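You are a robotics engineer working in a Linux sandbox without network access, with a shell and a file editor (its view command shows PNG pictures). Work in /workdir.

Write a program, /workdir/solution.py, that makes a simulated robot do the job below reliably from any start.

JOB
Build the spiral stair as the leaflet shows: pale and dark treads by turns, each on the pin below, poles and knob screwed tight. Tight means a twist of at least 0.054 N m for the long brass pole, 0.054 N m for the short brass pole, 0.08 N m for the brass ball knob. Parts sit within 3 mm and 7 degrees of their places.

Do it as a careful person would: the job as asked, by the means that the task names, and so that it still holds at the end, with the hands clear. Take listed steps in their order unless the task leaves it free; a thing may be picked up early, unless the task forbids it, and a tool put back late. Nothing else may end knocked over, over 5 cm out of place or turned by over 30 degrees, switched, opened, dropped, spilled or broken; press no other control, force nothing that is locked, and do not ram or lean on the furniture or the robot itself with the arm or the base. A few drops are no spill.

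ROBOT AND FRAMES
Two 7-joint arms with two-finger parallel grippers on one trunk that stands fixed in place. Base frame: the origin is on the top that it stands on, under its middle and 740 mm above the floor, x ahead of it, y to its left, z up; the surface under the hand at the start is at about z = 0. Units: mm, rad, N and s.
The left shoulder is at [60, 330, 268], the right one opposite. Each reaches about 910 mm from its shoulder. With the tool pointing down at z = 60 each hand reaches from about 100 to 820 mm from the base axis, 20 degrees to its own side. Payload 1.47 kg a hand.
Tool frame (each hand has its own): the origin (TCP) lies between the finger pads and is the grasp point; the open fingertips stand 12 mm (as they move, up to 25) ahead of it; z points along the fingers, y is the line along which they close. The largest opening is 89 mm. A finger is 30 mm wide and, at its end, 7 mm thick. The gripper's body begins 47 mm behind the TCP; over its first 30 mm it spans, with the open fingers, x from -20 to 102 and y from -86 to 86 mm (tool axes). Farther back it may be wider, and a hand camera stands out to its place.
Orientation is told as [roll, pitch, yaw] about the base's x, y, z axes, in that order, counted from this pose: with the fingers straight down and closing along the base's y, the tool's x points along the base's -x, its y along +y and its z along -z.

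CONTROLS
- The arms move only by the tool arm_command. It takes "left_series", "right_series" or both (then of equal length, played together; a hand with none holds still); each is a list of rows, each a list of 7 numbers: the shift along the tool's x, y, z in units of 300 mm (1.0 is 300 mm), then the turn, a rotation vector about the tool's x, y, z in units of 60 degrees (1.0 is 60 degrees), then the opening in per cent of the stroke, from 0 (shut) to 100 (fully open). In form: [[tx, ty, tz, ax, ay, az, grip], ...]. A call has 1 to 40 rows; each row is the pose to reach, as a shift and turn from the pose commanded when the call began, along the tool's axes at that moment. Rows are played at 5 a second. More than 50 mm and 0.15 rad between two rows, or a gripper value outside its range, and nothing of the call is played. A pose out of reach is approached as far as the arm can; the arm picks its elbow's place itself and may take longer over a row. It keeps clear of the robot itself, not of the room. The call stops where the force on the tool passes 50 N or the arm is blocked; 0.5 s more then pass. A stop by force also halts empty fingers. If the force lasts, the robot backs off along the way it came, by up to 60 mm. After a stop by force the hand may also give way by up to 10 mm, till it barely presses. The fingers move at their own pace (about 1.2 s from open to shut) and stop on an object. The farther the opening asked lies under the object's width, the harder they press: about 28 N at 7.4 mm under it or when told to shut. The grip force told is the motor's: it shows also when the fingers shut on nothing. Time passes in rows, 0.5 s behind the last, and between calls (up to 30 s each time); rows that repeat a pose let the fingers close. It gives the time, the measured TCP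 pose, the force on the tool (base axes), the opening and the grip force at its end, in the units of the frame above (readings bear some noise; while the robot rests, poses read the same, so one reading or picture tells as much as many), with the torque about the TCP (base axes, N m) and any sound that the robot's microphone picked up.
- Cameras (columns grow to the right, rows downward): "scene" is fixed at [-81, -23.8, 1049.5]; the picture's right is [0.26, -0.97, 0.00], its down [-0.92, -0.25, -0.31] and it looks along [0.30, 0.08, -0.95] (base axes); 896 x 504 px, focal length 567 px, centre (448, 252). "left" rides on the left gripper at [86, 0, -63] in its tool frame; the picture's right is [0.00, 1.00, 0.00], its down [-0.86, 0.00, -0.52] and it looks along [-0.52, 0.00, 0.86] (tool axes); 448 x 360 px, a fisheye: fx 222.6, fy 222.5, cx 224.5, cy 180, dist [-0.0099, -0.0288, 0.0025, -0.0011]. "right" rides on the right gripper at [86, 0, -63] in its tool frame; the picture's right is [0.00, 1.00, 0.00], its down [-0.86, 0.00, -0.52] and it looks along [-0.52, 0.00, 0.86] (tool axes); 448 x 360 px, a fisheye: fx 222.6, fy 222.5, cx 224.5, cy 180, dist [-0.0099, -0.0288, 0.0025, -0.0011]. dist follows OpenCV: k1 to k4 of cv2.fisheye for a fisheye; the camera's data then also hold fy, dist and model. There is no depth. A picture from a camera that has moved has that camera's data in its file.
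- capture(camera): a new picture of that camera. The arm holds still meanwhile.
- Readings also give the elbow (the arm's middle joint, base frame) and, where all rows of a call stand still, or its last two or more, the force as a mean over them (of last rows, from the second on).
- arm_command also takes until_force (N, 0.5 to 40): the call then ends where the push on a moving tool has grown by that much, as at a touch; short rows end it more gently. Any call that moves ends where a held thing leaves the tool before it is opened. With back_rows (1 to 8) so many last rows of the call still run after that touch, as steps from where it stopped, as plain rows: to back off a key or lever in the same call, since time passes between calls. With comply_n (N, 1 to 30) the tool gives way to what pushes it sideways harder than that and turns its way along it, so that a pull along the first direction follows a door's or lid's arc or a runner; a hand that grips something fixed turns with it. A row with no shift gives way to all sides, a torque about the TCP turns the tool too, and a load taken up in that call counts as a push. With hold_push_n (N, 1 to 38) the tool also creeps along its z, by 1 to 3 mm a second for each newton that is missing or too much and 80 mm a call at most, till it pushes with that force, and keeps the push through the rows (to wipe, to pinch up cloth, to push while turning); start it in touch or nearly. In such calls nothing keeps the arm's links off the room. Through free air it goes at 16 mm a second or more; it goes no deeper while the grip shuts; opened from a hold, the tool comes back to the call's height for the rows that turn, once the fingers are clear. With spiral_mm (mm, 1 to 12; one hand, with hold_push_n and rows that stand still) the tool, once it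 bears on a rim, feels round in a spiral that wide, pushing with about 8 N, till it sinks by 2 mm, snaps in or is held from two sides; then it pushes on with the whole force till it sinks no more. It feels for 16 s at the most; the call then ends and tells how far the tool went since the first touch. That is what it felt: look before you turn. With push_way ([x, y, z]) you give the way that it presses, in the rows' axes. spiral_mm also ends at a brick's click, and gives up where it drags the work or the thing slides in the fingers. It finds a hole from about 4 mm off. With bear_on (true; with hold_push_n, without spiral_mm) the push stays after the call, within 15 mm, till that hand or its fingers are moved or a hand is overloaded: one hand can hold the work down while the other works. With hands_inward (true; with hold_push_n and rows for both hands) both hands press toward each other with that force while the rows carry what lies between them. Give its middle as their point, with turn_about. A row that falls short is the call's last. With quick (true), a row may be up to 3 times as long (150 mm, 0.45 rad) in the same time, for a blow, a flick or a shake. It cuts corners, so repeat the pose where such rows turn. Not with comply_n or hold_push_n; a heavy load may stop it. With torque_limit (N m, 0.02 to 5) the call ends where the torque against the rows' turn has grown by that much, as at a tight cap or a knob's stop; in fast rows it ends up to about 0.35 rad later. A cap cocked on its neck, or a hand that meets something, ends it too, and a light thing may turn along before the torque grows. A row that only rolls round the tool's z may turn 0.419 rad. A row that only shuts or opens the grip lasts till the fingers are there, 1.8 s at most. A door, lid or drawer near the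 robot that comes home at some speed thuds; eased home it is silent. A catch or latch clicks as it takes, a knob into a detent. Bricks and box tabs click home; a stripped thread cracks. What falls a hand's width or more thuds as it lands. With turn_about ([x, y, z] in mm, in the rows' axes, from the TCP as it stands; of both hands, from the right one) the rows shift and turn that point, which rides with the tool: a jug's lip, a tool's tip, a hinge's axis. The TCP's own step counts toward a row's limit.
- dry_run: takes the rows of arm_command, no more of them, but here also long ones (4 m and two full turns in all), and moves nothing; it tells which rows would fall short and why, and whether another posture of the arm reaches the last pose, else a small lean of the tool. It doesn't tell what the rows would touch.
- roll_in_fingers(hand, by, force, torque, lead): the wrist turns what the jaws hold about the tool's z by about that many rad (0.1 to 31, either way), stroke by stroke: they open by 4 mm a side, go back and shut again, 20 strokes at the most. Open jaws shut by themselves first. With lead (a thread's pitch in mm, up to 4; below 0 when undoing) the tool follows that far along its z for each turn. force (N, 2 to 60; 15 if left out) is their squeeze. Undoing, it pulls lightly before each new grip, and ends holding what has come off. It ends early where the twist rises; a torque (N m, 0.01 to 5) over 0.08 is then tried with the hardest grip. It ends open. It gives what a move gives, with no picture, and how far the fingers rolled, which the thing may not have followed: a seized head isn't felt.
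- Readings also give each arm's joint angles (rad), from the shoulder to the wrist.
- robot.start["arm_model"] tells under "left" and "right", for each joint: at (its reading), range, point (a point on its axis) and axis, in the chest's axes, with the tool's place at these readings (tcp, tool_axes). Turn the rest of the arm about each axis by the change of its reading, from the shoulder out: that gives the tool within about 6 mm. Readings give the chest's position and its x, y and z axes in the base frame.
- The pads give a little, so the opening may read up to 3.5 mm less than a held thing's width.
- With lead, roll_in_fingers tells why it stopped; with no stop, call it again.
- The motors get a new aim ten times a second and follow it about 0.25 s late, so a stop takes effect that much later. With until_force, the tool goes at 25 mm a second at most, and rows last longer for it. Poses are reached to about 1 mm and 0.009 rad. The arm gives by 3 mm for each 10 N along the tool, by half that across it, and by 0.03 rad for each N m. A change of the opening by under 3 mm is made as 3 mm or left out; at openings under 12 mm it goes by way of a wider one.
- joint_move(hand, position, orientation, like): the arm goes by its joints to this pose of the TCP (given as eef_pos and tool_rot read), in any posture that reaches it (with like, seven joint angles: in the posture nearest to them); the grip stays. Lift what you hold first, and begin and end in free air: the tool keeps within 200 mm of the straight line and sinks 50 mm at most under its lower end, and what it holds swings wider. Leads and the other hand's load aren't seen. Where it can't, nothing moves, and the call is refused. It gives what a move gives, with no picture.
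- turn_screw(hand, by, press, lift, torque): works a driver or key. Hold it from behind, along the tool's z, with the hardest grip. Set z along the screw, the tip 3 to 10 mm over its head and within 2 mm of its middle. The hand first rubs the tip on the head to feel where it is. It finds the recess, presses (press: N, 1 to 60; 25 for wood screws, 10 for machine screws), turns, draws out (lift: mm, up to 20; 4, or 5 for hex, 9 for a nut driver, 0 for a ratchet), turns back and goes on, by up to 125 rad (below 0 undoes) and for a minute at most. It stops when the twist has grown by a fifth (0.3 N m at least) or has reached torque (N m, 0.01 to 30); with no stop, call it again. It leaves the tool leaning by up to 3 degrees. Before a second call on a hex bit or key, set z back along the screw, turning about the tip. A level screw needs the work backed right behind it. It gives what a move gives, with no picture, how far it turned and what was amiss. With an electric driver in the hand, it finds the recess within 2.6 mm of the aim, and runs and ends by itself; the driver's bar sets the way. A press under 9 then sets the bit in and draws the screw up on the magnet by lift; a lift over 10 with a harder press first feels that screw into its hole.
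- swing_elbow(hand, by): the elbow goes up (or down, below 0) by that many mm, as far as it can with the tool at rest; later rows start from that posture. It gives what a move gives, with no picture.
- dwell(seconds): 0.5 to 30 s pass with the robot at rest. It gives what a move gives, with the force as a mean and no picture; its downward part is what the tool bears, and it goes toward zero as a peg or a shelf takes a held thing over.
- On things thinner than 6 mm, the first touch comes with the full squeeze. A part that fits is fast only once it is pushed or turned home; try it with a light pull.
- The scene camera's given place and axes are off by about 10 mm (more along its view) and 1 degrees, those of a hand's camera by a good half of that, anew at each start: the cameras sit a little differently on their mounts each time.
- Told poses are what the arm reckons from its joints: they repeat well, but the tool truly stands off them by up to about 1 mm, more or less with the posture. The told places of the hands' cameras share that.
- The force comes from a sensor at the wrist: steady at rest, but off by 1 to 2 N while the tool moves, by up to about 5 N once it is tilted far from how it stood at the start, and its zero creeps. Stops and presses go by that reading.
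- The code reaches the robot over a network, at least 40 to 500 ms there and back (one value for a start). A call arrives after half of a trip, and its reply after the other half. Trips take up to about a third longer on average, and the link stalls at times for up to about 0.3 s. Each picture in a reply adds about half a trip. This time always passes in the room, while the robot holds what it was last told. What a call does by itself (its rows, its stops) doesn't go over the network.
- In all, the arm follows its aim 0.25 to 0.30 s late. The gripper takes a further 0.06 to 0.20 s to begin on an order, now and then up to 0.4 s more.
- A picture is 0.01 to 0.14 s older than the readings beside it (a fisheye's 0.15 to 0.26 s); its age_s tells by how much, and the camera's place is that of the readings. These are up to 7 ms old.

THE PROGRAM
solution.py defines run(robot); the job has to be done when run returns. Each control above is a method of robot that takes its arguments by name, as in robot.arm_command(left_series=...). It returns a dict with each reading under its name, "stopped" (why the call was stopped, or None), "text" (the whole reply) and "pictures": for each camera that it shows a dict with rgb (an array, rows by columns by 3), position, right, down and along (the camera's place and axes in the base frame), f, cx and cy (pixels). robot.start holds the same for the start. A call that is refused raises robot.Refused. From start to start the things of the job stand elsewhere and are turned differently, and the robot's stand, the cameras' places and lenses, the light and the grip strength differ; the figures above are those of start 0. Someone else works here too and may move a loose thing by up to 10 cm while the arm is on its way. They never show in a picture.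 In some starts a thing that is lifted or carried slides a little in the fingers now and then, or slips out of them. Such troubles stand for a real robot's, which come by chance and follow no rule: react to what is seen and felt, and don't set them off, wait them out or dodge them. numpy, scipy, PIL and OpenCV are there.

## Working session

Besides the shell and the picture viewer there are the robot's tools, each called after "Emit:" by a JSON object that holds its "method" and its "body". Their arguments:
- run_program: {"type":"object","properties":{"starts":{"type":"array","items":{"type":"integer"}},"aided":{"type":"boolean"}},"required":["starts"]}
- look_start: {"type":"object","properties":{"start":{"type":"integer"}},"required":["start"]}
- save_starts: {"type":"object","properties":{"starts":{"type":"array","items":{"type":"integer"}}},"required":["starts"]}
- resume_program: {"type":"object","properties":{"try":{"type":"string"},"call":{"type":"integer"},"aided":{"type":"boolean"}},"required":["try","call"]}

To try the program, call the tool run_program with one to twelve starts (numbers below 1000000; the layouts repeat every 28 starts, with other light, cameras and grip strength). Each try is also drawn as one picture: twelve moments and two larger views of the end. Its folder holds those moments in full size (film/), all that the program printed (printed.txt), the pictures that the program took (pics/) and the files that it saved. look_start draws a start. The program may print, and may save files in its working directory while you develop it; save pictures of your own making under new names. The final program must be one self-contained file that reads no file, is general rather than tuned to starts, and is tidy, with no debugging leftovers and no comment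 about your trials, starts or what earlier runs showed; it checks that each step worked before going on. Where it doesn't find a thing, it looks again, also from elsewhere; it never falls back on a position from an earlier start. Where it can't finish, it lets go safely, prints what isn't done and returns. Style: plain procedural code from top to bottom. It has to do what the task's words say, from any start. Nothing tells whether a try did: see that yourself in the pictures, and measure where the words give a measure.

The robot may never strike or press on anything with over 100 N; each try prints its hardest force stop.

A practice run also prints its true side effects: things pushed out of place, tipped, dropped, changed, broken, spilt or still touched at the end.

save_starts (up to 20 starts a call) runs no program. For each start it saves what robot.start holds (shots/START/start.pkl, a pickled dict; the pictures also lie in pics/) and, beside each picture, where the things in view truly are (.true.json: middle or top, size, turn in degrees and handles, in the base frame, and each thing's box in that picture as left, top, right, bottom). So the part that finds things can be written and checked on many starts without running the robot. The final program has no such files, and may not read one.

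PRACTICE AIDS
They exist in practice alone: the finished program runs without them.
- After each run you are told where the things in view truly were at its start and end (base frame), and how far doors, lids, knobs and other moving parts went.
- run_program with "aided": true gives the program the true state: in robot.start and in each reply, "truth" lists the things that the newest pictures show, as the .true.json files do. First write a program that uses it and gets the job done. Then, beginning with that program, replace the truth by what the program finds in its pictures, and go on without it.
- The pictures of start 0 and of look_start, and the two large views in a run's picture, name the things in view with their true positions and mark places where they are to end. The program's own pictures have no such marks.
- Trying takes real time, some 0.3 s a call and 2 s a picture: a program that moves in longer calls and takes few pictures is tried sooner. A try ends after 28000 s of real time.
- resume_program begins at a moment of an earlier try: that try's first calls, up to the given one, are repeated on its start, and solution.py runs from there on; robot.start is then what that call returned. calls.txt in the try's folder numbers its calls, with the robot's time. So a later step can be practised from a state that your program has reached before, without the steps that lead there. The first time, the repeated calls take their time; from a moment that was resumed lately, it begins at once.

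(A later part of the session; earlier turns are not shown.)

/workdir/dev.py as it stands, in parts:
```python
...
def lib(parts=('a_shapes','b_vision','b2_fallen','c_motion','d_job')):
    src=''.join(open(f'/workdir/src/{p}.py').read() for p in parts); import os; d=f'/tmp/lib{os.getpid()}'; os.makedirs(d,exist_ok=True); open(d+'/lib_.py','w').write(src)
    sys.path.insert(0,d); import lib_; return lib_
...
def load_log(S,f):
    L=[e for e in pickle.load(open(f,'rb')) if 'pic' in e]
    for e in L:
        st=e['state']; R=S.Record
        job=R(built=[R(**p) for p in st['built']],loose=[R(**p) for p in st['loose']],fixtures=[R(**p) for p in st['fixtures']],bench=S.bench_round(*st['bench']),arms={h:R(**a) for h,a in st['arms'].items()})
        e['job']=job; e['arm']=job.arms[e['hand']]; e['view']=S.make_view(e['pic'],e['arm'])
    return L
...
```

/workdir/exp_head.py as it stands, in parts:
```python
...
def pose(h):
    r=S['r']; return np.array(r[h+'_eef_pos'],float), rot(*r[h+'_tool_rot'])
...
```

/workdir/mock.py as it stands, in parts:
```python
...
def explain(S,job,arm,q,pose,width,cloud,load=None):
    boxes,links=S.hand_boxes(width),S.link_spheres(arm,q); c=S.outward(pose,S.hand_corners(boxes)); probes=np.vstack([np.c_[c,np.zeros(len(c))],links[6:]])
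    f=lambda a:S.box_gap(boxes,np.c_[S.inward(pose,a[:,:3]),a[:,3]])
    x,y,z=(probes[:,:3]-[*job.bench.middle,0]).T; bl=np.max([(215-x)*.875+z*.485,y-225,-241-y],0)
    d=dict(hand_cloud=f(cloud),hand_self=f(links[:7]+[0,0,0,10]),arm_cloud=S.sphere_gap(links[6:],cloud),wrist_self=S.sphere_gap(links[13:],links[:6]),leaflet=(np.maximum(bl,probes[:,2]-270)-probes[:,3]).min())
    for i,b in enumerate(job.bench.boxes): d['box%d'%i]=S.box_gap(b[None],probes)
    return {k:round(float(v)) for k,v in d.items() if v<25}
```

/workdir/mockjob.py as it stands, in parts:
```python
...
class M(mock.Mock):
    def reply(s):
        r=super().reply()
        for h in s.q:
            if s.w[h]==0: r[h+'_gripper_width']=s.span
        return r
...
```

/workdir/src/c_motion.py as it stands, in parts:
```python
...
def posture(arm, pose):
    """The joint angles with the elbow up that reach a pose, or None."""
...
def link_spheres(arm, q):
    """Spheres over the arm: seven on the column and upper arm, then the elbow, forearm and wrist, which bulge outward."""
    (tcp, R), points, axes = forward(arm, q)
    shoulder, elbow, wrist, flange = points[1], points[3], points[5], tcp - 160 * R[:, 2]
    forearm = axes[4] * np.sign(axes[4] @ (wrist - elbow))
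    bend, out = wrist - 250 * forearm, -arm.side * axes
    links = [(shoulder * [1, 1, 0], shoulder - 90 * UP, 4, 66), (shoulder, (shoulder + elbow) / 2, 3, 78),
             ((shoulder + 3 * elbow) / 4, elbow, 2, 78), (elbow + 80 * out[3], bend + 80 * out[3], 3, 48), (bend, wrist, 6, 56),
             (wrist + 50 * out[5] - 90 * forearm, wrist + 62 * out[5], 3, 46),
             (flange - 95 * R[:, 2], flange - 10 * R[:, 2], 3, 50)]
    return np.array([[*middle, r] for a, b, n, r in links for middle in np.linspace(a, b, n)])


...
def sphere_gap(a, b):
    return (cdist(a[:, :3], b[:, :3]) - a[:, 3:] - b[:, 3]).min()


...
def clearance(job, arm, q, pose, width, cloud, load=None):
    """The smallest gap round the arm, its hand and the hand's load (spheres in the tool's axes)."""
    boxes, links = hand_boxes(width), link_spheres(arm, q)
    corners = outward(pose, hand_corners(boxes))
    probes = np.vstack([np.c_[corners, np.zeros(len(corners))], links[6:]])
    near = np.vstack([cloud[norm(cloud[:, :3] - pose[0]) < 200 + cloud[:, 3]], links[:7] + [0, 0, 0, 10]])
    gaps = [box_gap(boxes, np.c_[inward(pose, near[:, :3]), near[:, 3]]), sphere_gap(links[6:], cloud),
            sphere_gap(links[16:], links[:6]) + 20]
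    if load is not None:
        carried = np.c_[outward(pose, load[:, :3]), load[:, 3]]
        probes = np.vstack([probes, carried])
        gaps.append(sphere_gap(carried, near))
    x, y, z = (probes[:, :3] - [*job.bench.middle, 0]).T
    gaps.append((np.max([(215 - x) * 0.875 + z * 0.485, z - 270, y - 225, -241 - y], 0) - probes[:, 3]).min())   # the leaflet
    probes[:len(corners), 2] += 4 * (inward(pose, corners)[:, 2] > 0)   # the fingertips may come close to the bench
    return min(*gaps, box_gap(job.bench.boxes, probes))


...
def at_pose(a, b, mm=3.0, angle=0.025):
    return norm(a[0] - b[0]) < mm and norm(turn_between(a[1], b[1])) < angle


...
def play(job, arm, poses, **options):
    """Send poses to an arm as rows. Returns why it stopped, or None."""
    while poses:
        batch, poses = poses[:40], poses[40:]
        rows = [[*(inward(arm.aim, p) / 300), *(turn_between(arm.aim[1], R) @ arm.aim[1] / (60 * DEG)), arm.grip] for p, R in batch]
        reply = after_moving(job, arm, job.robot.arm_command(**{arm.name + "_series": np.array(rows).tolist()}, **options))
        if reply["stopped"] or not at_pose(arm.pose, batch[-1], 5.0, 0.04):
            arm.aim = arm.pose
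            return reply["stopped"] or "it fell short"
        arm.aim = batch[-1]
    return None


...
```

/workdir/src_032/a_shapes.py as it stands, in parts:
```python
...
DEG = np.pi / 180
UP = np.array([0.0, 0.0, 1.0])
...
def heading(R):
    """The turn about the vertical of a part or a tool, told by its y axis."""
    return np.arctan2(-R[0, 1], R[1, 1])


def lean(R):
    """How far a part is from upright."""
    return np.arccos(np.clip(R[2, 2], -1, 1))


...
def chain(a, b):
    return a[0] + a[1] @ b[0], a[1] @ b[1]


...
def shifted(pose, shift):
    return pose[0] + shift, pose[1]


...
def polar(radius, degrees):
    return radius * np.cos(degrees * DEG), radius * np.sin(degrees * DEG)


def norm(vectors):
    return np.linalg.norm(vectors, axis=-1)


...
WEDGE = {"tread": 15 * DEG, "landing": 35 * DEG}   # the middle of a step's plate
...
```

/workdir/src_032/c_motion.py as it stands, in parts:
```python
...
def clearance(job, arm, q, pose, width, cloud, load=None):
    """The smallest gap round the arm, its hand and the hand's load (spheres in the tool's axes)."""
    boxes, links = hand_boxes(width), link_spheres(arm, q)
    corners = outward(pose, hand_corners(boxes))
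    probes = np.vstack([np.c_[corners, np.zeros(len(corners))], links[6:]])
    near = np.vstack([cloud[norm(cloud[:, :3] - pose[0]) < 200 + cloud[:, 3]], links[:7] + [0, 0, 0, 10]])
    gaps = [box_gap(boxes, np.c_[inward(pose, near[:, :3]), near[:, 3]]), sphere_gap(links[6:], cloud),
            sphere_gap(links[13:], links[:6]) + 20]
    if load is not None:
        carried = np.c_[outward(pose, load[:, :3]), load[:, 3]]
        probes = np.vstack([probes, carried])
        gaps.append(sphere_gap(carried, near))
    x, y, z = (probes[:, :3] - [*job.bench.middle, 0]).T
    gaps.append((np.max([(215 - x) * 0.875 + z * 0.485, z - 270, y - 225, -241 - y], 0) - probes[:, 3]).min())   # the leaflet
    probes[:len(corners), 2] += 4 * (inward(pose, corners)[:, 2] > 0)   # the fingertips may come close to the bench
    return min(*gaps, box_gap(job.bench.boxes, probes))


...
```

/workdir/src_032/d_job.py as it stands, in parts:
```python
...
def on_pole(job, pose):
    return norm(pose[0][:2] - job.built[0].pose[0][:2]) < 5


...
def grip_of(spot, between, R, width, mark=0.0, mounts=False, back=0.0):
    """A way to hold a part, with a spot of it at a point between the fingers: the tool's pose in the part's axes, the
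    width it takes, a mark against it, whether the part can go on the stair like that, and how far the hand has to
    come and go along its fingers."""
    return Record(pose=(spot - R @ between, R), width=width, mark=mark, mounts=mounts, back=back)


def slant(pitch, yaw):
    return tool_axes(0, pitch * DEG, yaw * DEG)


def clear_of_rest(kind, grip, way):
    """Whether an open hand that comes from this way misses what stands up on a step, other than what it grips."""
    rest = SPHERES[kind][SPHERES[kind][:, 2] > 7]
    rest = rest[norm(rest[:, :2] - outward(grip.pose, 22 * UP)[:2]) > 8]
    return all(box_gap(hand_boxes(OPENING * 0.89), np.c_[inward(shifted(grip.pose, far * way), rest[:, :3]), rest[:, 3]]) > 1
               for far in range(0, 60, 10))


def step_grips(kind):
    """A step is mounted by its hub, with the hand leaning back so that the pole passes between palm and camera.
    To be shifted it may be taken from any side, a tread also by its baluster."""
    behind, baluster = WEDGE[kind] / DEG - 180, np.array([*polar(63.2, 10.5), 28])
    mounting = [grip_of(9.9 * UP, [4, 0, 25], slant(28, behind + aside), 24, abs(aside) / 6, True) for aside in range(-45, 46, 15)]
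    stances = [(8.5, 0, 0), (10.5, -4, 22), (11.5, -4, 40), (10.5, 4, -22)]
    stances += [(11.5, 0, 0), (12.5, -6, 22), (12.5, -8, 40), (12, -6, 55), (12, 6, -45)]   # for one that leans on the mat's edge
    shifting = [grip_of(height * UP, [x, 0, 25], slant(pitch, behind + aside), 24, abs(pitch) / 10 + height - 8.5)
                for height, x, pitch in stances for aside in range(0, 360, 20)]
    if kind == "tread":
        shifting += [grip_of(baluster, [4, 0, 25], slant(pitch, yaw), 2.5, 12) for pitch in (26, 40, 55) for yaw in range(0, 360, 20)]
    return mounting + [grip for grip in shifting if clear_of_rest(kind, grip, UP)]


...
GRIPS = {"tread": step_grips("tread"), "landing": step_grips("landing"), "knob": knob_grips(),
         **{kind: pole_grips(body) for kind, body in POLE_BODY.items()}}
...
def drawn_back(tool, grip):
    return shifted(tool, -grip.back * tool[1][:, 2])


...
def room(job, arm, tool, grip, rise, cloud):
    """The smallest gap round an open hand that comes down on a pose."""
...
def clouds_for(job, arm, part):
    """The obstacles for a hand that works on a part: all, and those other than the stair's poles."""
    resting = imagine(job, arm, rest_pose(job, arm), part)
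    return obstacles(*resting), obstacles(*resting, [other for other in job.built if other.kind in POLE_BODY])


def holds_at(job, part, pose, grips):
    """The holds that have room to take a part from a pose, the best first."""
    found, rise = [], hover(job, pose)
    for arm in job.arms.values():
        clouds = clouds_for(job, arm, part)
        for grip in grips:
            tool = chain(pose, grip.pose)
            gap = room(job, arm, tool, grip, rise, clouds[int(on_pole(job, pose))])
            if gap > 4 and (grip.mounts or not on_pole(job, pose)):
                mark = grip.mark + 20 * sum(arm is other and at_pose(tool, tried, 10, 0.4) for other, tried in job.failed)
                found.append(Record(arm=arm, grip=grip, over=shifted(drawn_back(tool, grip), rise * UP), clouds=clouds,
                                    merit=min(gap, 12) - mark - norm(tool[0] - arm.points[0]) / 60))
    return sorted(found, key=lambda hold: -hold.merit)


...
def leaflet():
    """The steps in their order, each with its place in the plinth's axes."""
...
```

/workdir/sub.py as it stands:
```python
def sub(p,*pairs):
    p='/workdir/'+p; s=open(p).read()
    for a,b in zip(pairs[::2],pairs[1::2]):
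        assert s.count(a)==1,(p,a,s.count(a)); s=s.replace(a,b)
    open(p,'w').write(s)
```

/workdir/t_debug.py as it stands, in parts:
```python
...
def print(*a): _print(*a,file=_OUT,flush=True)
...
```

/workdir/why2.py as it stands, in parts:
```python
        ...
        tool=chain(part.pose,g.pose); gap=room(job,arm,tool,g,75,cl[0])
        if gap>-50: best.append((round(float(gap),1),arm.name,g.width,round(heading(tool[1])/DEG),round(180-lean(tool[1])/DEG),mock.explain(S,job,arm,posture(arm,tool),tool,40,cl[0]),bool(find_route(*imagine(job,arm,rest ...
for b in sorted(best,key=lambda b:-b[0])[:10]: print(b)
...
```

View /tmp/v.png

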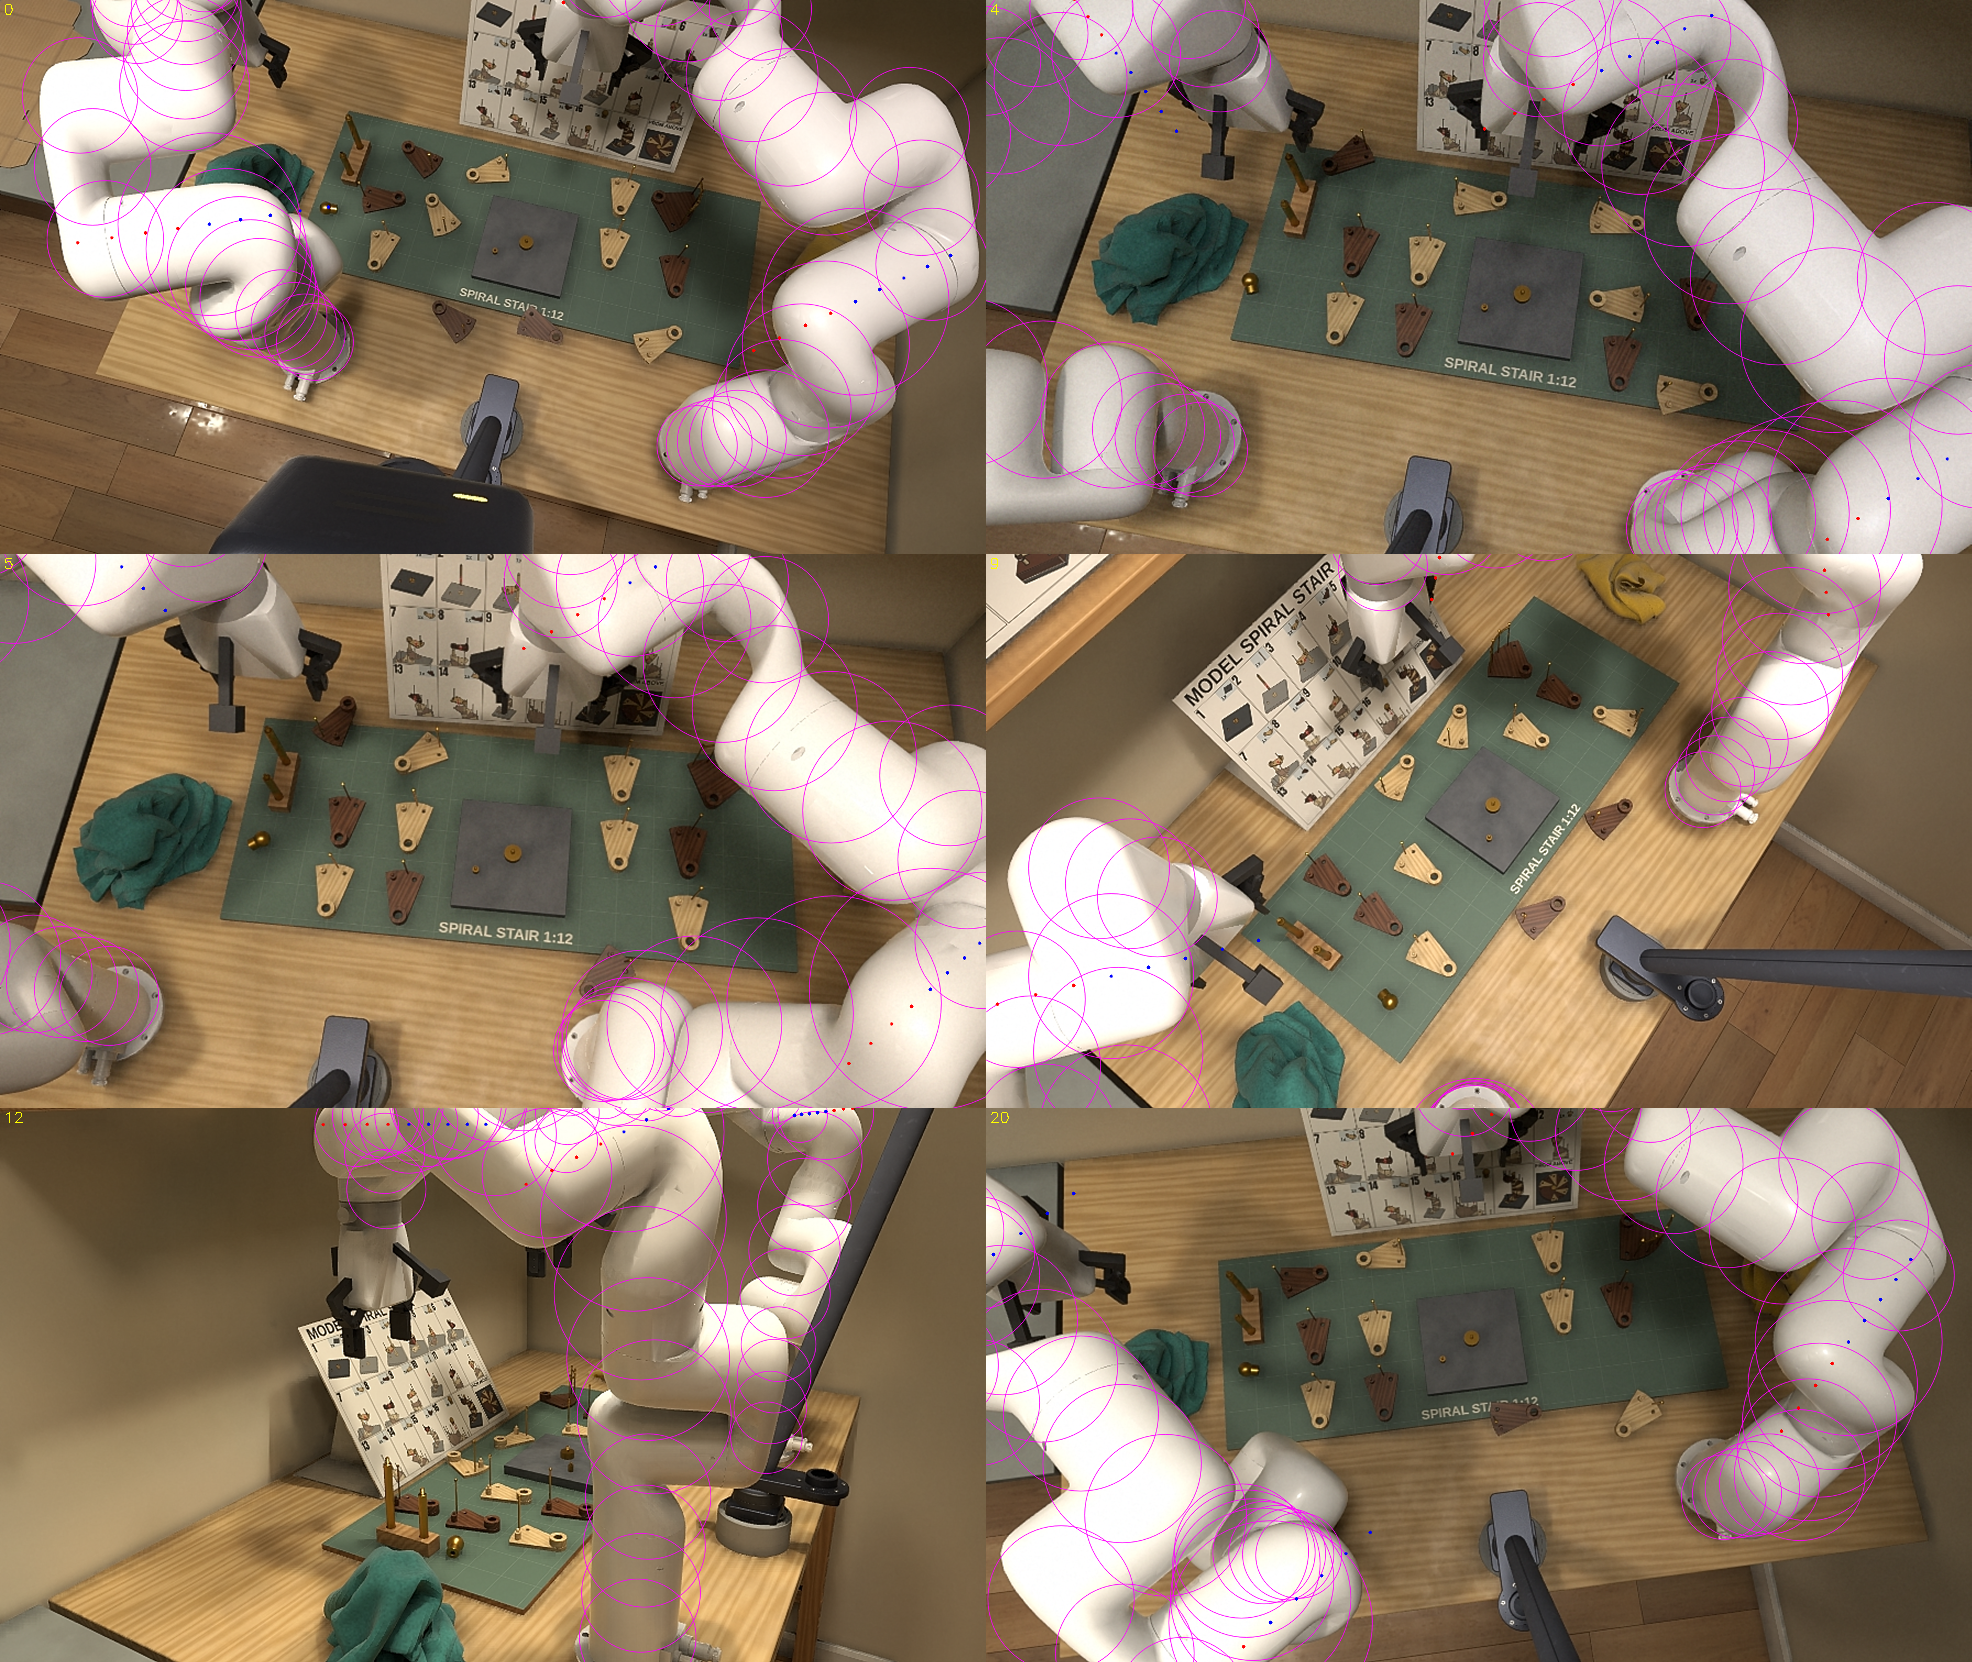

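```bash
cd /workdir; python - <<'E'
from sub import sub
sub('src/c_motion.py','(wrist + 50 * out[5] - 90 * forearm, wrist + 62 * out[5], 3, 46)','(wrist + 55 * out[5] - 90 * forearm, wrist + 68 * out[5], 3, 46)')
sub('src/c_motion.py','''        if reply["stopped"] or not at_pose(arm.pose, batch[-1], 5.0, 0.04):
            arm.aim = arm.pose
            return reply["stopped"] or "it fell short"
        arm.aim = batch[-1]
''','''        arm.aim = arm.pose if reply["stopped"] or "out of reach" in reply["text"] else batch[-1]
        if reply["stopped"] or not at_pose(arm.pose, batch[-1], 5.0, 0.04):
            return reply["stopped"] or "it fell short"
''')
sub('why2.py',"mock.explain(S,job,arm,posture(arm,tool),tool,40,cl[0]),bool","posture(arm,tool) is not None and mock.explain(S,job,arm,posture(arm,tool),tool,40,cl[0]),bool")
E
sed -i 's/links\[13:\]/links[16:]/' mock.py; cat mock.py | sed -n 1,60p; cat mockall.sh mockjob.py; python why2.py 032_start33 458 | cut -c1-220
```

```text
"""kinematic stand-in for the robot"""
import pickle, numpy as np, truthall
from scipy.spatial.transform import Rotation
class Mock:
    class Refused(Exception): pass
    def __init__(s,S,i):
        s.S=S; s.start=pickle.load(open(f'/workdir/shots/{i}/start.pkl','rb')); s.T=truthall.things(i)
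        if not any('plinth' in t['name'] for t in s.T):
            c=[t for t in s.T if 'long' in t['name']][0]['centre']; s.T.append(dict(name='slate plinth',centre=[c[0]-113,c[1]-345,29]))
        s.arm={h:S.make_arm(s.start,h) for h in S.HANDS}; s.q={h:np.array(s.start[h+'_joint angles']) for h in S.HANDS}
        s.pose={h:(np.array(s.start[h+'_eef_pos']),S.tool_axes(*s.start[h+'_tool_rot'])) for h in S.HANDS}; s.w={h:89. for h in S.HANDS}; s.calls=0; s.rows=0
    def reply(s):
        r=dict(stopped=None,text='',time=0); s.calls+=1
        for h in s.q:
            r[h+'_eef_pos']=s.pose[h][0].tolist(); r[h+'_tool_rot']=Rotation.from_matrix(s.pose[h][1]@np.diag([-1.,1,-1])).as_euler('xyz').tolist()
            r[h+'_joint angles']=s.q[h].tolist(); r[h+'_gripper_width']=s.w[h]; r[h+'_ft_force']=[0,0,0]; r[h+'_moment']=[0,0,0]
        return r
    def arm_command(s,**kw):
        for h in s.q:
            rows=kw.get(h+'_series')
            if not rows: continue
            assert len(rows)<=40
            p0,R0=s.pose[h]; s.rows+=len(rows)
            for r in rows:
                pose=p0+R0@np.array(r[:3])*300,R0@s.S.turn(np.array(r[3:6])*np.pi/3)
                assert s.S.at_pose(pose,s.pose[h],50,0.15)
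                q=s.S.solve(s.arm[h],pose,s.q[h]); assert s.S.within_limits(s.arm[h],q,0),(h,q)
                s.q[h]=q; s.pose[h]=pose; s.w[h]=r[6]*.89
        return s.reply()
    def joint_move(s,hand,position,orientation,like):
        s.pose[hand]=np.array(position),s.S.tool_axes(*orientation); s.q[hand]=np.array(like); return s.reply()
    def swing_elbow(s,hand,by):
        s.q[hand]=s.S.posture(s.arm[hand],s.pose[hand]); return s.reply()
    def capture(s,camera): return dict(pictures={camera:dict(rgb=None)},truth=s.T)
def explain(S,job,arm,q,pose,width,cloud,load=None):
    boxes,links=S.hand_boxes(width),S.link_spheres(arm,q); c=S.outward(pose,S.hand_corners(boxes)); probes=np.vstack([np.c_[c,np.zeros(len(c))],links[6:]])
    f=lambda a:S.box_gap(boxes,np.c_[S.inward(pose,a[:,:3]),a[:,3]])
    x,y,z=(probes[:,:3]-[*job.bench.middle,0]).T; bl=np.max([(215-x)*.875+z*.485,y-225,-241-y],0)
    d=dict(hand_cloud=f(cloud),hand_self=f(links[:7]+[0,0,0,10]),arm_cloud=S.sphere_gap(links[6:],cloud),wrist_self=S.sphere_gap(links[16:],links[:6]),leaflet=(np.maximum(bl,probes[:,2]-270)-probes[:,3]).min())
    for i,b in enumerate(job.bench.boxes): d['box%d'%i]=S.box_gap(b[None],probes)
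    return {k:round(float(v)) for k,v in d.items() if v<25}
cd /workdir; (timeout 560 python mockjob.py $(seq 0 2 27) > /tmp/m0.txt 2>&1 & timeout 560 python mockjob.py $(seq 1 2 27) > /tmp/m1.txt 2>&1; wait); sort -n /tmp/m0.txt /tmp/m1.txt | cut -c1-230
import sys,os; os.environ['OMP_NUM_THREADS']='1'; sys.path.insert(0,'/workdir')
from dev import *
import mock
S=lib(); from lib_ import *
class M(mock.Mock):
    def reply(s):
        r=super().reply()
        for h in s.q:
            if s.w[h]==0: r[h+'_gripper_width']=s.span
        return r
    def roll_in_fingers(s,hand,**k):
        s.w[hand]=20; r=s.reply(); r['stopped']='torque asked'; r['fingers rolled']=30; return r
def truth_parts(m):
    out=[]
    for t in m.T:
        n=t['name']; c=np.array(t['centre'],float)
        if 'tread' in n or 'landing' in n:
            R=spin(t['yaw']*DEG); k='tread' if 'tread' in n else 'landing'
            p=c-R@([28,15.4,32.] if k=='tread' else [28,27.5,35]); p[2]=np.clip(p[2],0,10)
            out.append(Record(kind=k,pose=(p,R),pale='pale' in n,seen=True))
        elif 'pole' in n: out.append(Record(kind=n.replace(' brass',''),pose=(np.array([*c[:2],10]),np.eye(3))))
        elif 'knob' in n:
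            R=spin(np.random.default_rng(int(abs(c[0]))+int(os.environ.get('KS',0))).uniform(0,7))@KNOB_LYING if t['tilt']>40 else np.eye(3); out.append(Record(kind='knob',pose=(c-15.5*R[:,2],R)))
    return out
KY=0
def one(i,verbose=False):
    m=M(S,i); pl=[t for t in m.T if 'plinth' in t['name']][0]['centre']; pose=(np.array([*pl[:2],10.]),np.eye(3)); log=[]
    def look(job,arm): m.job=job; return Record(arm=arm,tool=arm.pose)
    S.look=look; S.find_stair=lambda *a:(pose,1); S.calibrate=lambda v,p:p; S.fit=lambda v,g,p,*a,**k:p; S.quality=lambda *a:1; S.likeliest=lambda v,k,p,c:[]
    def ts(job,v,sp=()):
        if not job.loose:
            job.loose=truth_parts(m); f=[p.pose[0] for p in job.loose if 'pole' in p.kind]
            job.fixtures=[Record(kind='holder',pose=((f[0]+f[1])/2,np.eye(3)))]
            if len(job.loose)!=15: log.append(f'only{len(job.loose)}')
        return True
    S.take_stock=ts
    def ch(job,step):
        t=time.time(); r=choose(job,step); t=time.time()-t
        d=lambda g:wrap(heading(g.pose[1])-WEDGE[step.kind]+np.pi)/DEG if step.kind in WEDGE else 180-lean(g.pose[1])/DEG
        log.append('>'.join(w.arm.name[0]+('B' if w.grip.width<5 else '')+f'{d(w.grip):.0f}'.replace('-0','0') for w in r[1])+(f'({t:.0f}s)' if t>3 else '')); return r
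    def pu(job,arm,part,grip): m.span=grip.width; return pick_up(job,arm,part,grip)
    S.pick_up=pu
    S.choose=ch; S.print=lambda *a:(None if a[-1]=='is on' or str(a[0]).endswith(': x') else log.append('!'+str(a[0])[:60]))
    S.survey=lambda *a:(_ for _ in ()).throw(Trouble('x'))
    t=time.time()
    try: S.run(m)
    except Trouble as e: log.append('FAIL '+str(e))
    print(i,f'{time.time()-t:.0f}s',m.calls,' '.join(log),flush=True); return m
if __name__=='__main__':
    for i in map(int,sys.argv[1:]): one(i)
tread 10 [ 320.84801911 -180.71895914] [('tread', [226.0, -429.0, 12.0]), ('tread', [152.0, -297.0, 2.0]), ('landing', [442.0, -462.0, 12.0]), ('knob', [307.0, 195.0, 19.0]), ('holder', [409.0, 166.0, 10.0])]
[ 152.3 -297.5    2. ] -57 10 [-0.17 -0.    0.99]
(-6.0, 'right', 24, -143, 38, {'hand_cloud': -6, 'hand_self': 4, 'arm_cloud': -1, 'box0': 8, 'box1': 8}, False)
(-8.3, 'right', 24, -123, 40, {'hand_cloud': 4, 'hand_self': -4, 'arm_cloud': 20, 'box0': 7, 'box1': 2}, False)
(-15.6, 'right', 24, -103, 44, {'hand_self': -10, 'box0': 4, 'box1': 1}, False)
(-21.8, 'right', 24, -83, 47, {'hand_self': -22, 'box0': -3, 'box1': 16}, False)
(-23.4, 'left', 2.5, 62, 51, {'hand_cloud': -18, 'arm_cloud': -23, 'box0': 21, 'box1': 18}, False)
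(-27.1, 'left', 2.5, 62, 36, {'hand_cloud': -23, 'arm_cloud': 15, 'box0': 24, 'box1': 21}, False)
(-28.0, 'left', 24, -143, 38, {'hand_cloud': -26, 'arm_cloud': -1, 'box0': 8, 'box1': 8}, False)
(-28.4, 'left', 2.5, 42, 33, {'hand_cloud': -25, 'arm_cloud': 6, 'box1': 19}, False)
(-29.3, 'left', 2.5, 62, 23, {'hand_cloud': -28, 'arm_cloud': -4, 'box1': 25}, False)
(-31.4, 'left', 24, 37, 47, {'hand_cloud': -24, 'arm_cloud': -31, 'box0': 8, 'box1': 17}, False)
no hand has room to take it
[{'name': 'dark walnut tread', 'centre': [173.0, -313.0, 38.0], 'size': [80.0, 55.0, 65.0], 'yaw': -59.0, 'tilt': 9, 'foot_top_z': [-1.0, 77.0]}]
```

```bash
cd /workdir; grep -h "choose.*w2.5" runs/0{28,31,32}*/debug.txt | cut -c1-200; grep -A4 "choose.*w2.5" runs/0{28,31,32}*/debug.txt | cut -c1-170 | head -30; cat > /tmp/a.py <<'E'
import sys; sys.path.insert(0,'/workdir')
from dev import *
import mock
S=lib(); from lib_ import *
print([(round(180-lean(g.pose[1])/DEG),round(heading(g.pose[1])/DEG)) for g in GRIPS['tread'] if g.width<5])
L=load_log(S,'/workdir/runs/032_start33/log.pkl'); e=[e for e in L if e['n']<=458][-1]
job=e['job']; job.steps=leaflet()[-e['state']['nsteps']:]; job.failed=[]; step=job.steps[0]
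part=[p for p in job.loose if p.kind==step.kind and p.pale==step.pale][0]
arm=job.arms['right']; cl=clouds_for(job,arm,part)
for h in (28,42):
  bal=np.array([*polar(63.2,10.5),h])
  for pitch in (26,40,55):
    for yaw in range(0,360,20):
        g=grip_of(bal,[4,0,25],slant(pitch,yaw),2.5,12); tool=chain(part.pose,g.pose); q=posture(arm,tool)
        if q is not None and (tool[0]-250*tool[1][:,2])[0]>230:
            print(h,pitch,yaw,round(heading(tool[1])/DEG),clear_of_rest('tread',g,UP),room(job,arm,tool,g,75,cl[0]).__round__(1),np.round(q,1),mock.explain(S,job,arm,q,tool,40,cl[0]))
E
python /tmp/a.py
```

```text
  [412] choose tread 11: [339.4, -187.6, 9.2] y-99.9 l0.7 1.9s right y-0 l26 w2.5 to [312.8, -322.9, 10.0] y45.0 l0.0 > right y-150 l26 w24
  [500] choose tread 10: [417.1, 280.1, 10.4] y-178.2 l0.8 1.4s left y40 l26 w2.5 to [373.6, 172.9, 10.0] y-0.0 l0.0 > left y-165 l26 w24
  [257] choose tread 4: [150.5, -206.8, 2.1] y-8.3 l9.0 1.7s right y140 l26 w2.5 to [319.3, -269.5, 10.0] y135.0 l0.0 > right y165 l26 w24
  [190] choose tread 4: [165.7, -248.5, 0.3] y83.9 l1.1 1.9s right y-100 l26 w2.5 to [309.5, -286.7, 10.0] y90.0 l0.0 > right y-135 l26 w24
  [541] choose tread 11: [139.7, -249.4, 1.5] y-17.5 l7.9 1.4s right y-40 l40 w2.5 to [315.5, -270.5, 10.0] y135.0 l0.0 > right y-165 l26 w24
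  [453] choose tread 11: [142.1, -249.6, 3.5] y-17.9 l7.7 1.6s right y-40 l40 w2.5 to [315.5, -270.5, 10.0] y135.0 l0.0 > right y-165 l28 w24
  [370] choose tread 8: [158.5, -256.5, 1.9] y40.7 l11.5 1.6s right y-60 l26 w2.5 to [234.4, 106.2, 10.0] y-0.0 l0.0 > left y-165 l28 w24
  [393] choose tread 10: [184.0, -234.6, -1.5] y91.7 l0.8 1.7s right y-120 l26 w2.5 to [311.7, -233.6, 10.0] y-0.0 l0.0 > left y150 l28 w24
  [229] choose tread 6: [180.3, -250.9, 3.1] y57.4 l18.2 3.5s right y-0 l26 w2.5 to [440.7, -336.2, 10.0] y90.0 l0.0 > right y-135 l28 w24
  [169] choose tread 4: [209.8, -149.3, 0.6] y174.8 l7.8 2.7s right y-0 l40 w2.5 to [287.0, -212.7, 10.0] y-45.0 l0.0 > left y-165 l28 w24
  [702] choose tread 11: [338.5, -178.3, 10.3] y-99.5 l0.3 2.5s right y-0 l26 w2.5 to [325.1, -309.4, 10.0] y45.0 l0.0 > right y-150 l28 w24
  [534] choose tread 10: [417.0, 282.1, 9.0] y-178.3 l0.6 1.6s left y40 l26 w2.5 to [375.9, 172.4, 10.0] y-0.0 l0.0 > left y-165 l28 w24
  [503] choose tread 11: [493.5, -58.6, 0.3] y82.8 l9.0 2.4s left y20 l55 w2.5 to [410.1, 80.9, 10.0] y45.0 l0.0 > left y150 l28 w24
runs/028_start32/debug.txt:  [412] choose tread 11: [339.4, -187.6, 9.2] y-99.9 l0.7 1.9s right y-0 l26 w2.5 to [312.8, -322.9, 10.0] y45.0 l0.0 > right y-150 l26 w24
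runs/028_start32/debug.txt-  [420] pick_up [339.1, -186.6, 8.9] y-100.1 l1.5 q0.89 w2.8
runs/028_start32/debug.txt-  [426] see_load q0.91/0.91 d[0.4, -1.1, -0.7] r[-0.2, 0.7, 0.1] w2.8
runs/028_start32/debug.txt-  [429] feel True off [0.4, 0.1, 6.7] F[0.4, -0.7, 0.6] w2.8
runs/028_start32/debug.txt-  [442] pick_up [312.9, -321.7, 9.6] y45.1 l0.8 q0.90 w23.9
--
runs/028_start35/debug.txt:  [500] choose tread 10: [417.1, 280.1, 10.4] y-178.2 l0.8 1.4s left y40 l26 w2.5 to [373.6, 172.9, 10.0] y-0.0 l0.0 > left y-165 l26 w24
runs/028_start35/debug.txt-  [513] pick_up [417.6, 280.0, 9.7] y-178.5 l0.8 q0.83 w2.9
runs/028_start35/debug.txt-  [519] see_load q0.92/0.92 d[2.5, -3.3, -0.1] r[1.3, 0.0, -1.2] w2.9
runs/028_start35/debug.txt-  [522] feel True off [0.2, 0.2, 7.0] F[-0.2, 0.5, -0.1] w2.9
runs/028_start35/debug.txt-  [535] pick_up [373.4, 172.9, 10.4] y-0.1 l0.5 q0.80 w24.1
--
runs/028_start44/debug.txt:  [257] choose tread 4: [150.5, -206.8, 2.1] y-8.3 l9.0 1.7s right y140 l26 w2.5 to [319.3, -269.5, 10.0] y135.0 l0.0 > right y165 l26 w24
runs/028_start44/debug.txt-  [271] pick_up [150.5, -208.2, 2.1] y-8.2 l9.4 q0.63 w2.8
runs/028_start44/debug.txt-  [278] see_load q0.73/0.74 d[-1.5, -0.7, -1.3] r[-4.1, -6.1, -0.9] w2.8
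runs/028_start44/debug.txt-  [281] feel True off [-0.2, 0.4, 7.0] F[-0.8, 0.0, 0.2] w2.8
runs/028_start44/debug.txt-  [291] pick_up [319.5, -269.0, 9.6] y134.5 l0.4 q0.83 w23.9
--
runs/028_start45/debug.txt:  [190] choose tread 4: [165.7, -248.5, 0.3] y83.9 l1.1 1.9s right y-100 l26 w2.5 to [309.5, -286.7, 10.0] y90.0 l0.0 > right y-135 l26 w24
runs/028_start45/debug.txt-  [202] pick_up [165.2, -248.8, 0.4] y84.5 l1.3 q0.86 w2.7
runs/028_start45/debug.txt-  [206] see_load q0.87/0.90 d[0.9, -0.8, 0.1] r[0.3, -1.7, 1.6] w2.7
runs/028_start45/debug.txt-  [209] feel True off [0.3, 0.1, 6.4] F[-0.6, 0.5, 1.4] w2.7
runs/028_start45/debug.txt-  [219] pick_up [309.1, -286.4, 9.7] y88.5 l0.7 q0.83 w23.5
--
runs/028_start47/debug.txt:  [541] choose tread 11: [139.7, -249.4, 1.5] y-17.5 l7.9 1.4s right y-40 l40 w2.5 to [315.5, -270.5, 10.0] y135.0 l0.0 > right y-165 l26 w24
runs/028_start47/debug.txt-  [554] pick_up [139.6, -248.7, 1.3] y-17.5 l7.5 q0.80 w2.9
runs/028_start47/debug.txt-  [561] see_load q0.82/0.82 d[0.3, 1.7, 0.1] r[-1.5, 0.9, 0.5] w2.9
runs/028_start47/debug.txt-  [564] feel True off [-0.1, 0.7, 4.9] F[-0.7, 0.0, 0.2] w2.9
runs/028_start47/debug.txt-  [579] pick_up [316.0, -269.9, 9.1] y135.5 l0.6 q0.84 w24.1
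--
[(26, 0), (26, 20), (26, 40), (26, 100), (26, 120), (26, 140), (26, 160), (26, -140), (26, -120), (26, -100), (26, -80), (26, -60), (26, -40), (26, -20), (40, 0), (40, 20), (40, 100), (40, 120), (40, 140), (40, 160), (40, -140), (40, -120), (40, -100), (40, -80), (40, -60), (40, -40), (40, -20), (55, 0), (55, 20), (55, 100), (55, 120), (55, 140), (55, 160), (55, -140), (55, -120), (55, -100), (55, -80), (55, -60), (55, -40), (55, -20)]
28 26 20 -37 True -inf [-0.4 -0.7  0.   3.1  0.2  1.  -3.1] {'hand_self': -16, 'wrist_self': -2, 'box1': 21}
28 26 40 -17 True -inf [-0.2 -0.7  0.   3.1  0.1  1.  -3.1] {'hand_self': -16, 'wrist_self': 4, 'box1': 22}
28 26 60 2 False -inf [-0.1 -0.7  0.   3.1 -0.   1.   3.1] {'hand_self': -15, 'wrist_self': 3, 'box1': 23}
28 26 80 22 False -inf [ 0.1 -0.7  0.   3.1 -0.2  1.   3. ] {'hand_self': -17, 'wrist_self': -4, 'box1': 22}
28 26 100 42 True -inf [ 0.3 -0.8  0.   3.2 -0.3  1.   2.9] {'hand_self': -9, 'wrist_self': -16, 'box1': 22}
28 40 0 -57 True -inf [-0.7 -0.3  0.   3.   0.3  1.1 -3.1] {'hand_self': 5, 'box0': 25, 'box1': 21}
28 40 20 -37 True -inf [-0.5 -0.3  0.   2.9  0.2  1.1 -3.1] {'hand_self': 5, 'box1': 18}
28 40 40 -17 False -inf [-0.2 -0.3  0.   2.9  0.1  1.1  3.1] {'hand_self': 10, 'box1': 18}
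28 40 60 2 False -inf [-0.  -0.3  0.   2.9 -0.   1.1  3.1] {'hand_self': 10, 'box1': 20}
28 40 80 22 False -inf [ 0.2 -0.3  0.   2.9 -0.2  1.1  3.1] {'hand_cloud': 12, 'hand_self': 5, 'arm_cloud': 16, 'box1': 18}
28 40 100 42 True -inf [ 0.4 -0.4  0.   3.  -0.3  1.1  3.1] {'hand_cloud': 15, 'hand_self': 5, 'arm_cloud': 6, 'box1': 19}
28 40 120 62 True -inf [ 0.6 -0.4  0.   3.  -0.4  1.1  3. ] {'hand_cloud': 13, 'hand_self': 7, 'arm_cloud': 15, 'wrist_self': 24, 'box0': 24, 'box1': 21}
28 55 0 -57 True -inf [-0.7  0.   0.   2.8  0.3  1.2  3.1] {'hand_cloud': 13, 'box0': 21, 'box1': 18}
28 55 20 -37 True -inf [-0.5  0.   0.   2.7  0.2  1.2  3.1] {'hand_cloud': 1, 'box0': 23, 'box1': 15}
28 55 40 -17 False -inf [-0.2  0.   0.   2.7  0.1  1.2  3.1] {'hand_cloud': 10, 'box0': 25, 'box1': 15}
28 55 60 2 False -inf [-0.   0.   0.   2.7 -0.   1.2  3.1] {'box1': 16}
28 55 80 22 False -inf [ 0.2  0.   0.   2.7 -0.2  1.2  3.1] {'hand_cloud': -10, 'arm_cloud': -21, 'box0': 24, 'box1': 15}
28 55 100 42 True -inf [ 0.4 -0.   0.   2.8 -0.3  1.2  3.1] {'hand_cloud': -16, 'arm_cloud': -44, 'box0': 23, 'box1': 16}
28 55 120 62 True -inf [ 0.7 -0.   0.   2.8 -0.4  1.2 -3.1] {'hand_cloud': -18, 'hand_self': 19, 'arm_cloud': -23, 'box0': 21, 'box1': 18}
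42 26 20 -37 True -inf [-0.4 -0.8  0.   3.1  0.2  1.1 -3. ] {'hand_self': -20, 'wrist_self': 1}
42 26 40 -17 True -inf [-0.2 -0.8  0.   3.1  0.1  1.1 -3.1] {'hand_self': -18, 'wrist_self': 6}
42 26 60 2 True -inf [-0.1 -0.8  0.   3.1 -0.   1.1  3.1] {'hand_self': -18, 'wrist_self': 6}
42 26 80 22 True -inf [ 0.1 -0.8  0.   3.1 -0.1  1.1  3. ] {'hand_self': -20, 'wrist_self': 0}
42 26 100 42 True -inf [ 0.3 -0.9  0.   3.2 -0.3  1.1  2.9] {'hand_self': -12, 'wrist_self': -13}
42 40 0 -57 True -inf [-0.7 -0.4  0.   3.   0.3  1.1 -3.1] {'hand_self': 0}
42 40 20 -37 True -inf [-0.5 -0.4  0.   2.9  0.2  1.1 -3.1] {'hand_self': 0}
42 40 40 -17 True -inf [-0.2 -0.4  0.   2.9  0.1  1.1  3.1] {'hand_self': 6}
42 40 60 2 True -inf [-0.  -0.4  0.   2.9 -0.   1.1  3.1] {'hand_self': 6}
42 40 80 22 True -inf [ 0.2 -0.4  0.   2.9 -0.2  1.1  3.1] {'hand_cloud': 21, 'hand_self': 0, 'arm_cloud': 25}
42 40 100 42 True -inf [ 0.4 -0.4  0.   3.  -0.3  1.1  3. ] {'hand_cloud': 18, 'hand_self': 0, 'arm_cloud': 13}
42 40 120 62 True -inf [ 0.6 -0.5  0.   3.  -0.4  1.1  3. ] {'hand_cloud': 22, 'hand_self': 4, 'wrist_self': 24}
42 55 0 -57 True -inf [-0.7 -0.   0.   2.8  0.3  1.3  3.1] {'hand_cloud': 22, 'hand_self': 22}
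42 55 20 -37 True -inf [-0.5 -0.   0.   2.7  0.2  1.3  3.1] {'hand_cloud': 13}
42 55 40 -17 True -inf [-0.3 -0.   0.   2.7  0.1  1.3  3.1] {'hand_cloud': 22}
42 55 60 2 True -inf [-0.  -0.   0.   2.7 -0.   1.3  3.1] {}
42 55 80 22 True -inf [ 0.2 -0.   0.   2.7 -0.2  1.3  3.1] {'hand_cloud': -11, 'arm_cloud': -13}
42 55 100 42 True -inf [ 0.5 -0.1  0.   2.8 -0.3  1.2  3.1] {'hand_cloud': -15, 'hand_self': 22, 'arm_cloud': -45}
42 55 120 62 True -inf [ 0.7 -0.1  0.   2.8 -0.4  1.2  3.1] {'hand_cloud': -16, 'hand_self': 15, 'arm_cloud': -11}
```

```bash
cd /workdir; python - <<'E'
from sub import sub
sub('src/c_motion.py','sphere_gap(links[6:], cloud),','sphere_gap(links[6:], cloud) - 10,')
sub('src/d_job.py','''        shifting += [grip_of(baluster, [4, 0, 25], slant(pitch, yaw), 2.5, 12) for pitch in (26, 40, 55) for yaw in range(0, 360, 20)]
''','''        shifting += [grip_of(np.array([*polar(63.2, 10.5), height]), [4 * np.sign(pitch), 0, 25], slant(pitch, yaw), 2.5, 12 + 3 * (pitch < 0))
                     for height, pitch in ((28, 26), (32, 40), (36, 55), (28, -26), (32, -40)) for yaw in range(0, 360, 20)]
''','''    behind, baluster = WEDGE[kind] / DEG - 180, np.array([*polar(63.2, 10.5), 28])
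''','''    behind = WEDGE[kind] / DEG - 180
''','''            gap = room(job, arm, tool, grip, rise, clouds[int(on_pole(job, pose))])
            if gap > 4 and (grip.mounts or not on_pole(job, pose)):
                mark = grip.mark + 20 * sum(arm is other and at_pose(tool, tried, 10, 0.4) for other, tried in job.failed)
                found.append(Record(arm=arm, grip=grip, over=shifted(drawn_back(tool, grip), rise * UP), clouds=clouds,
                                    merit=min(gap, 12) - mark - norm(tool[0] - arm.points[0]) / 60))
''','''            gap = room(job, arm, tool, grip, rise, clouds[int(on_pole(job, pose))])
            failures = sum(arm is other and at_pose(tool, tried, 10, 0.4) for other, tried in job.failed)
            if gap > 4 and failures < 2 and (grip.mounts or not on_pole(job, pose)):
                found.append(Record(arm=arm, grip=grip, over=shifted(drawn_back(tool, grip), rise * UP), clouds=clouds,
                                    merit=min(gap, 12) - grip.mark - 20 * failures - norm(tool[0] - arm.points[0]) / 60))
''')
E
python why2.py 032_start33 458 | cut -c1-220; python why2.py 032_start29 536 | cut -c1-220 | tail -4
cat > /tmp/a.py <<'E'
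import glob,pickle,numpy as np,sys
sys.path.insert(0,'/workdir')
out={}
for f in sorted(glob.glob('/workdir/runs/0[23][8912]_start*/log.pkl')):
    r=f.split('/')[-2]
    if r[:3] not in('028','031','032'): continue
    L=pickle.load(open(f,'rb')); e=[e for e in L if e['where'][0]=='step']
    if not e: continue
    out[int(r.split('start')[1])%28]=e[0]['state']
print(sorted(out),[len(out[k]['loose']) for k in sorted(out)]); pickle.dump(out,open('/workdir/states.pkl','wb'))
E
python /tmp/a.py
```

```text
tread 10 [ 320.84801911 -180.71895914] [('tread', [226.0, -429.0, 12.0]), ('tread', [152.0, -297.0, 2.0]), ('landing', [442.0, -462.0, 12.0]), ('knob', [307.0, 195.0, 19.0]), ('holder', [409.0, 166.0, 10.0])]
[ 152.3 -297.5    2. ] -57 10 [-0.17 -0.    0.99]
(26.0, 'right', 2.5, 163, 31, {'box1': 22}, True)
(23.7, 'right', 2.5, 163, 17, {'wrist_self': 3, 'box1': 22}, True)
(10.8, 'right', 2.5, 123, 36, {'hand_cloud': 11, 'box1': 25}, True)
(10.1, 'right', 2.5, 103, 39, {'hand_self': 11, 'wrist_self': 9}, True)
(-2.2, 'right', 2.5, -138, 33, {'hand_cloud': 0, 'arm_cloud': 8, 'box1': 23}, False)
(-3.8, 'left', 2.5, -138, 33, {'hand_cloud': -4, 'arm_cloud': 8, 'box1': 23}, False)
(-5.3, 'right', 2.5, -118, 36, {'hand_cloud': -5, 'hand_self': 15, 'arm_cloud': 18, 'wrist_self': 24}, False)
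(-8.3, 'right', 24, -123, 40, {'hand_cloud': 4, 'hand_self': -4, 'arm_cloud': 20, 'box0': 7, 'box1': 2}, False)
(-10.6, 'left', 2.5, -138, 20, {'hand_cloud': -10, 'arm_cloud': 11, 'box1': 22}, False)
(-11.4, 'right', 24, -143, 38, {'hand_cloud': -6, 'hand_self': 4, 'arm_cloud': -1, 'box0': 8, 'box1': 8}, False)
2.5
[{'name': 'dark walnut tread', 'centre': [173.0, -313.0, 38.0], 'size': [80.0, 55.0, 65.0], 'yaw': -59.0, 'tilt': 9, 'foot_top_z': [-1.0, 77.0]}]
(26.1, 'right', 2.5, -96, 25, {'box1': 22}, True)
(26.1, 'right', 2.5, 84, 25, {'box1': 22}, True)
24
[]
[0, 1, 2, 3, 4, 5, 6, 7, 8, 9, 10, 11, 12, 13, 14, 16, 17, 18, 19, 20, 21, 22, 23, 24, 25, 26] [15, 15, 15, 15, 15, 15, 15, 15, 15, 15, 15, 15, 15, 15, 15, 15, 15, 15, 15, 15, 15, 15, 15, 15, 15, 15]
```

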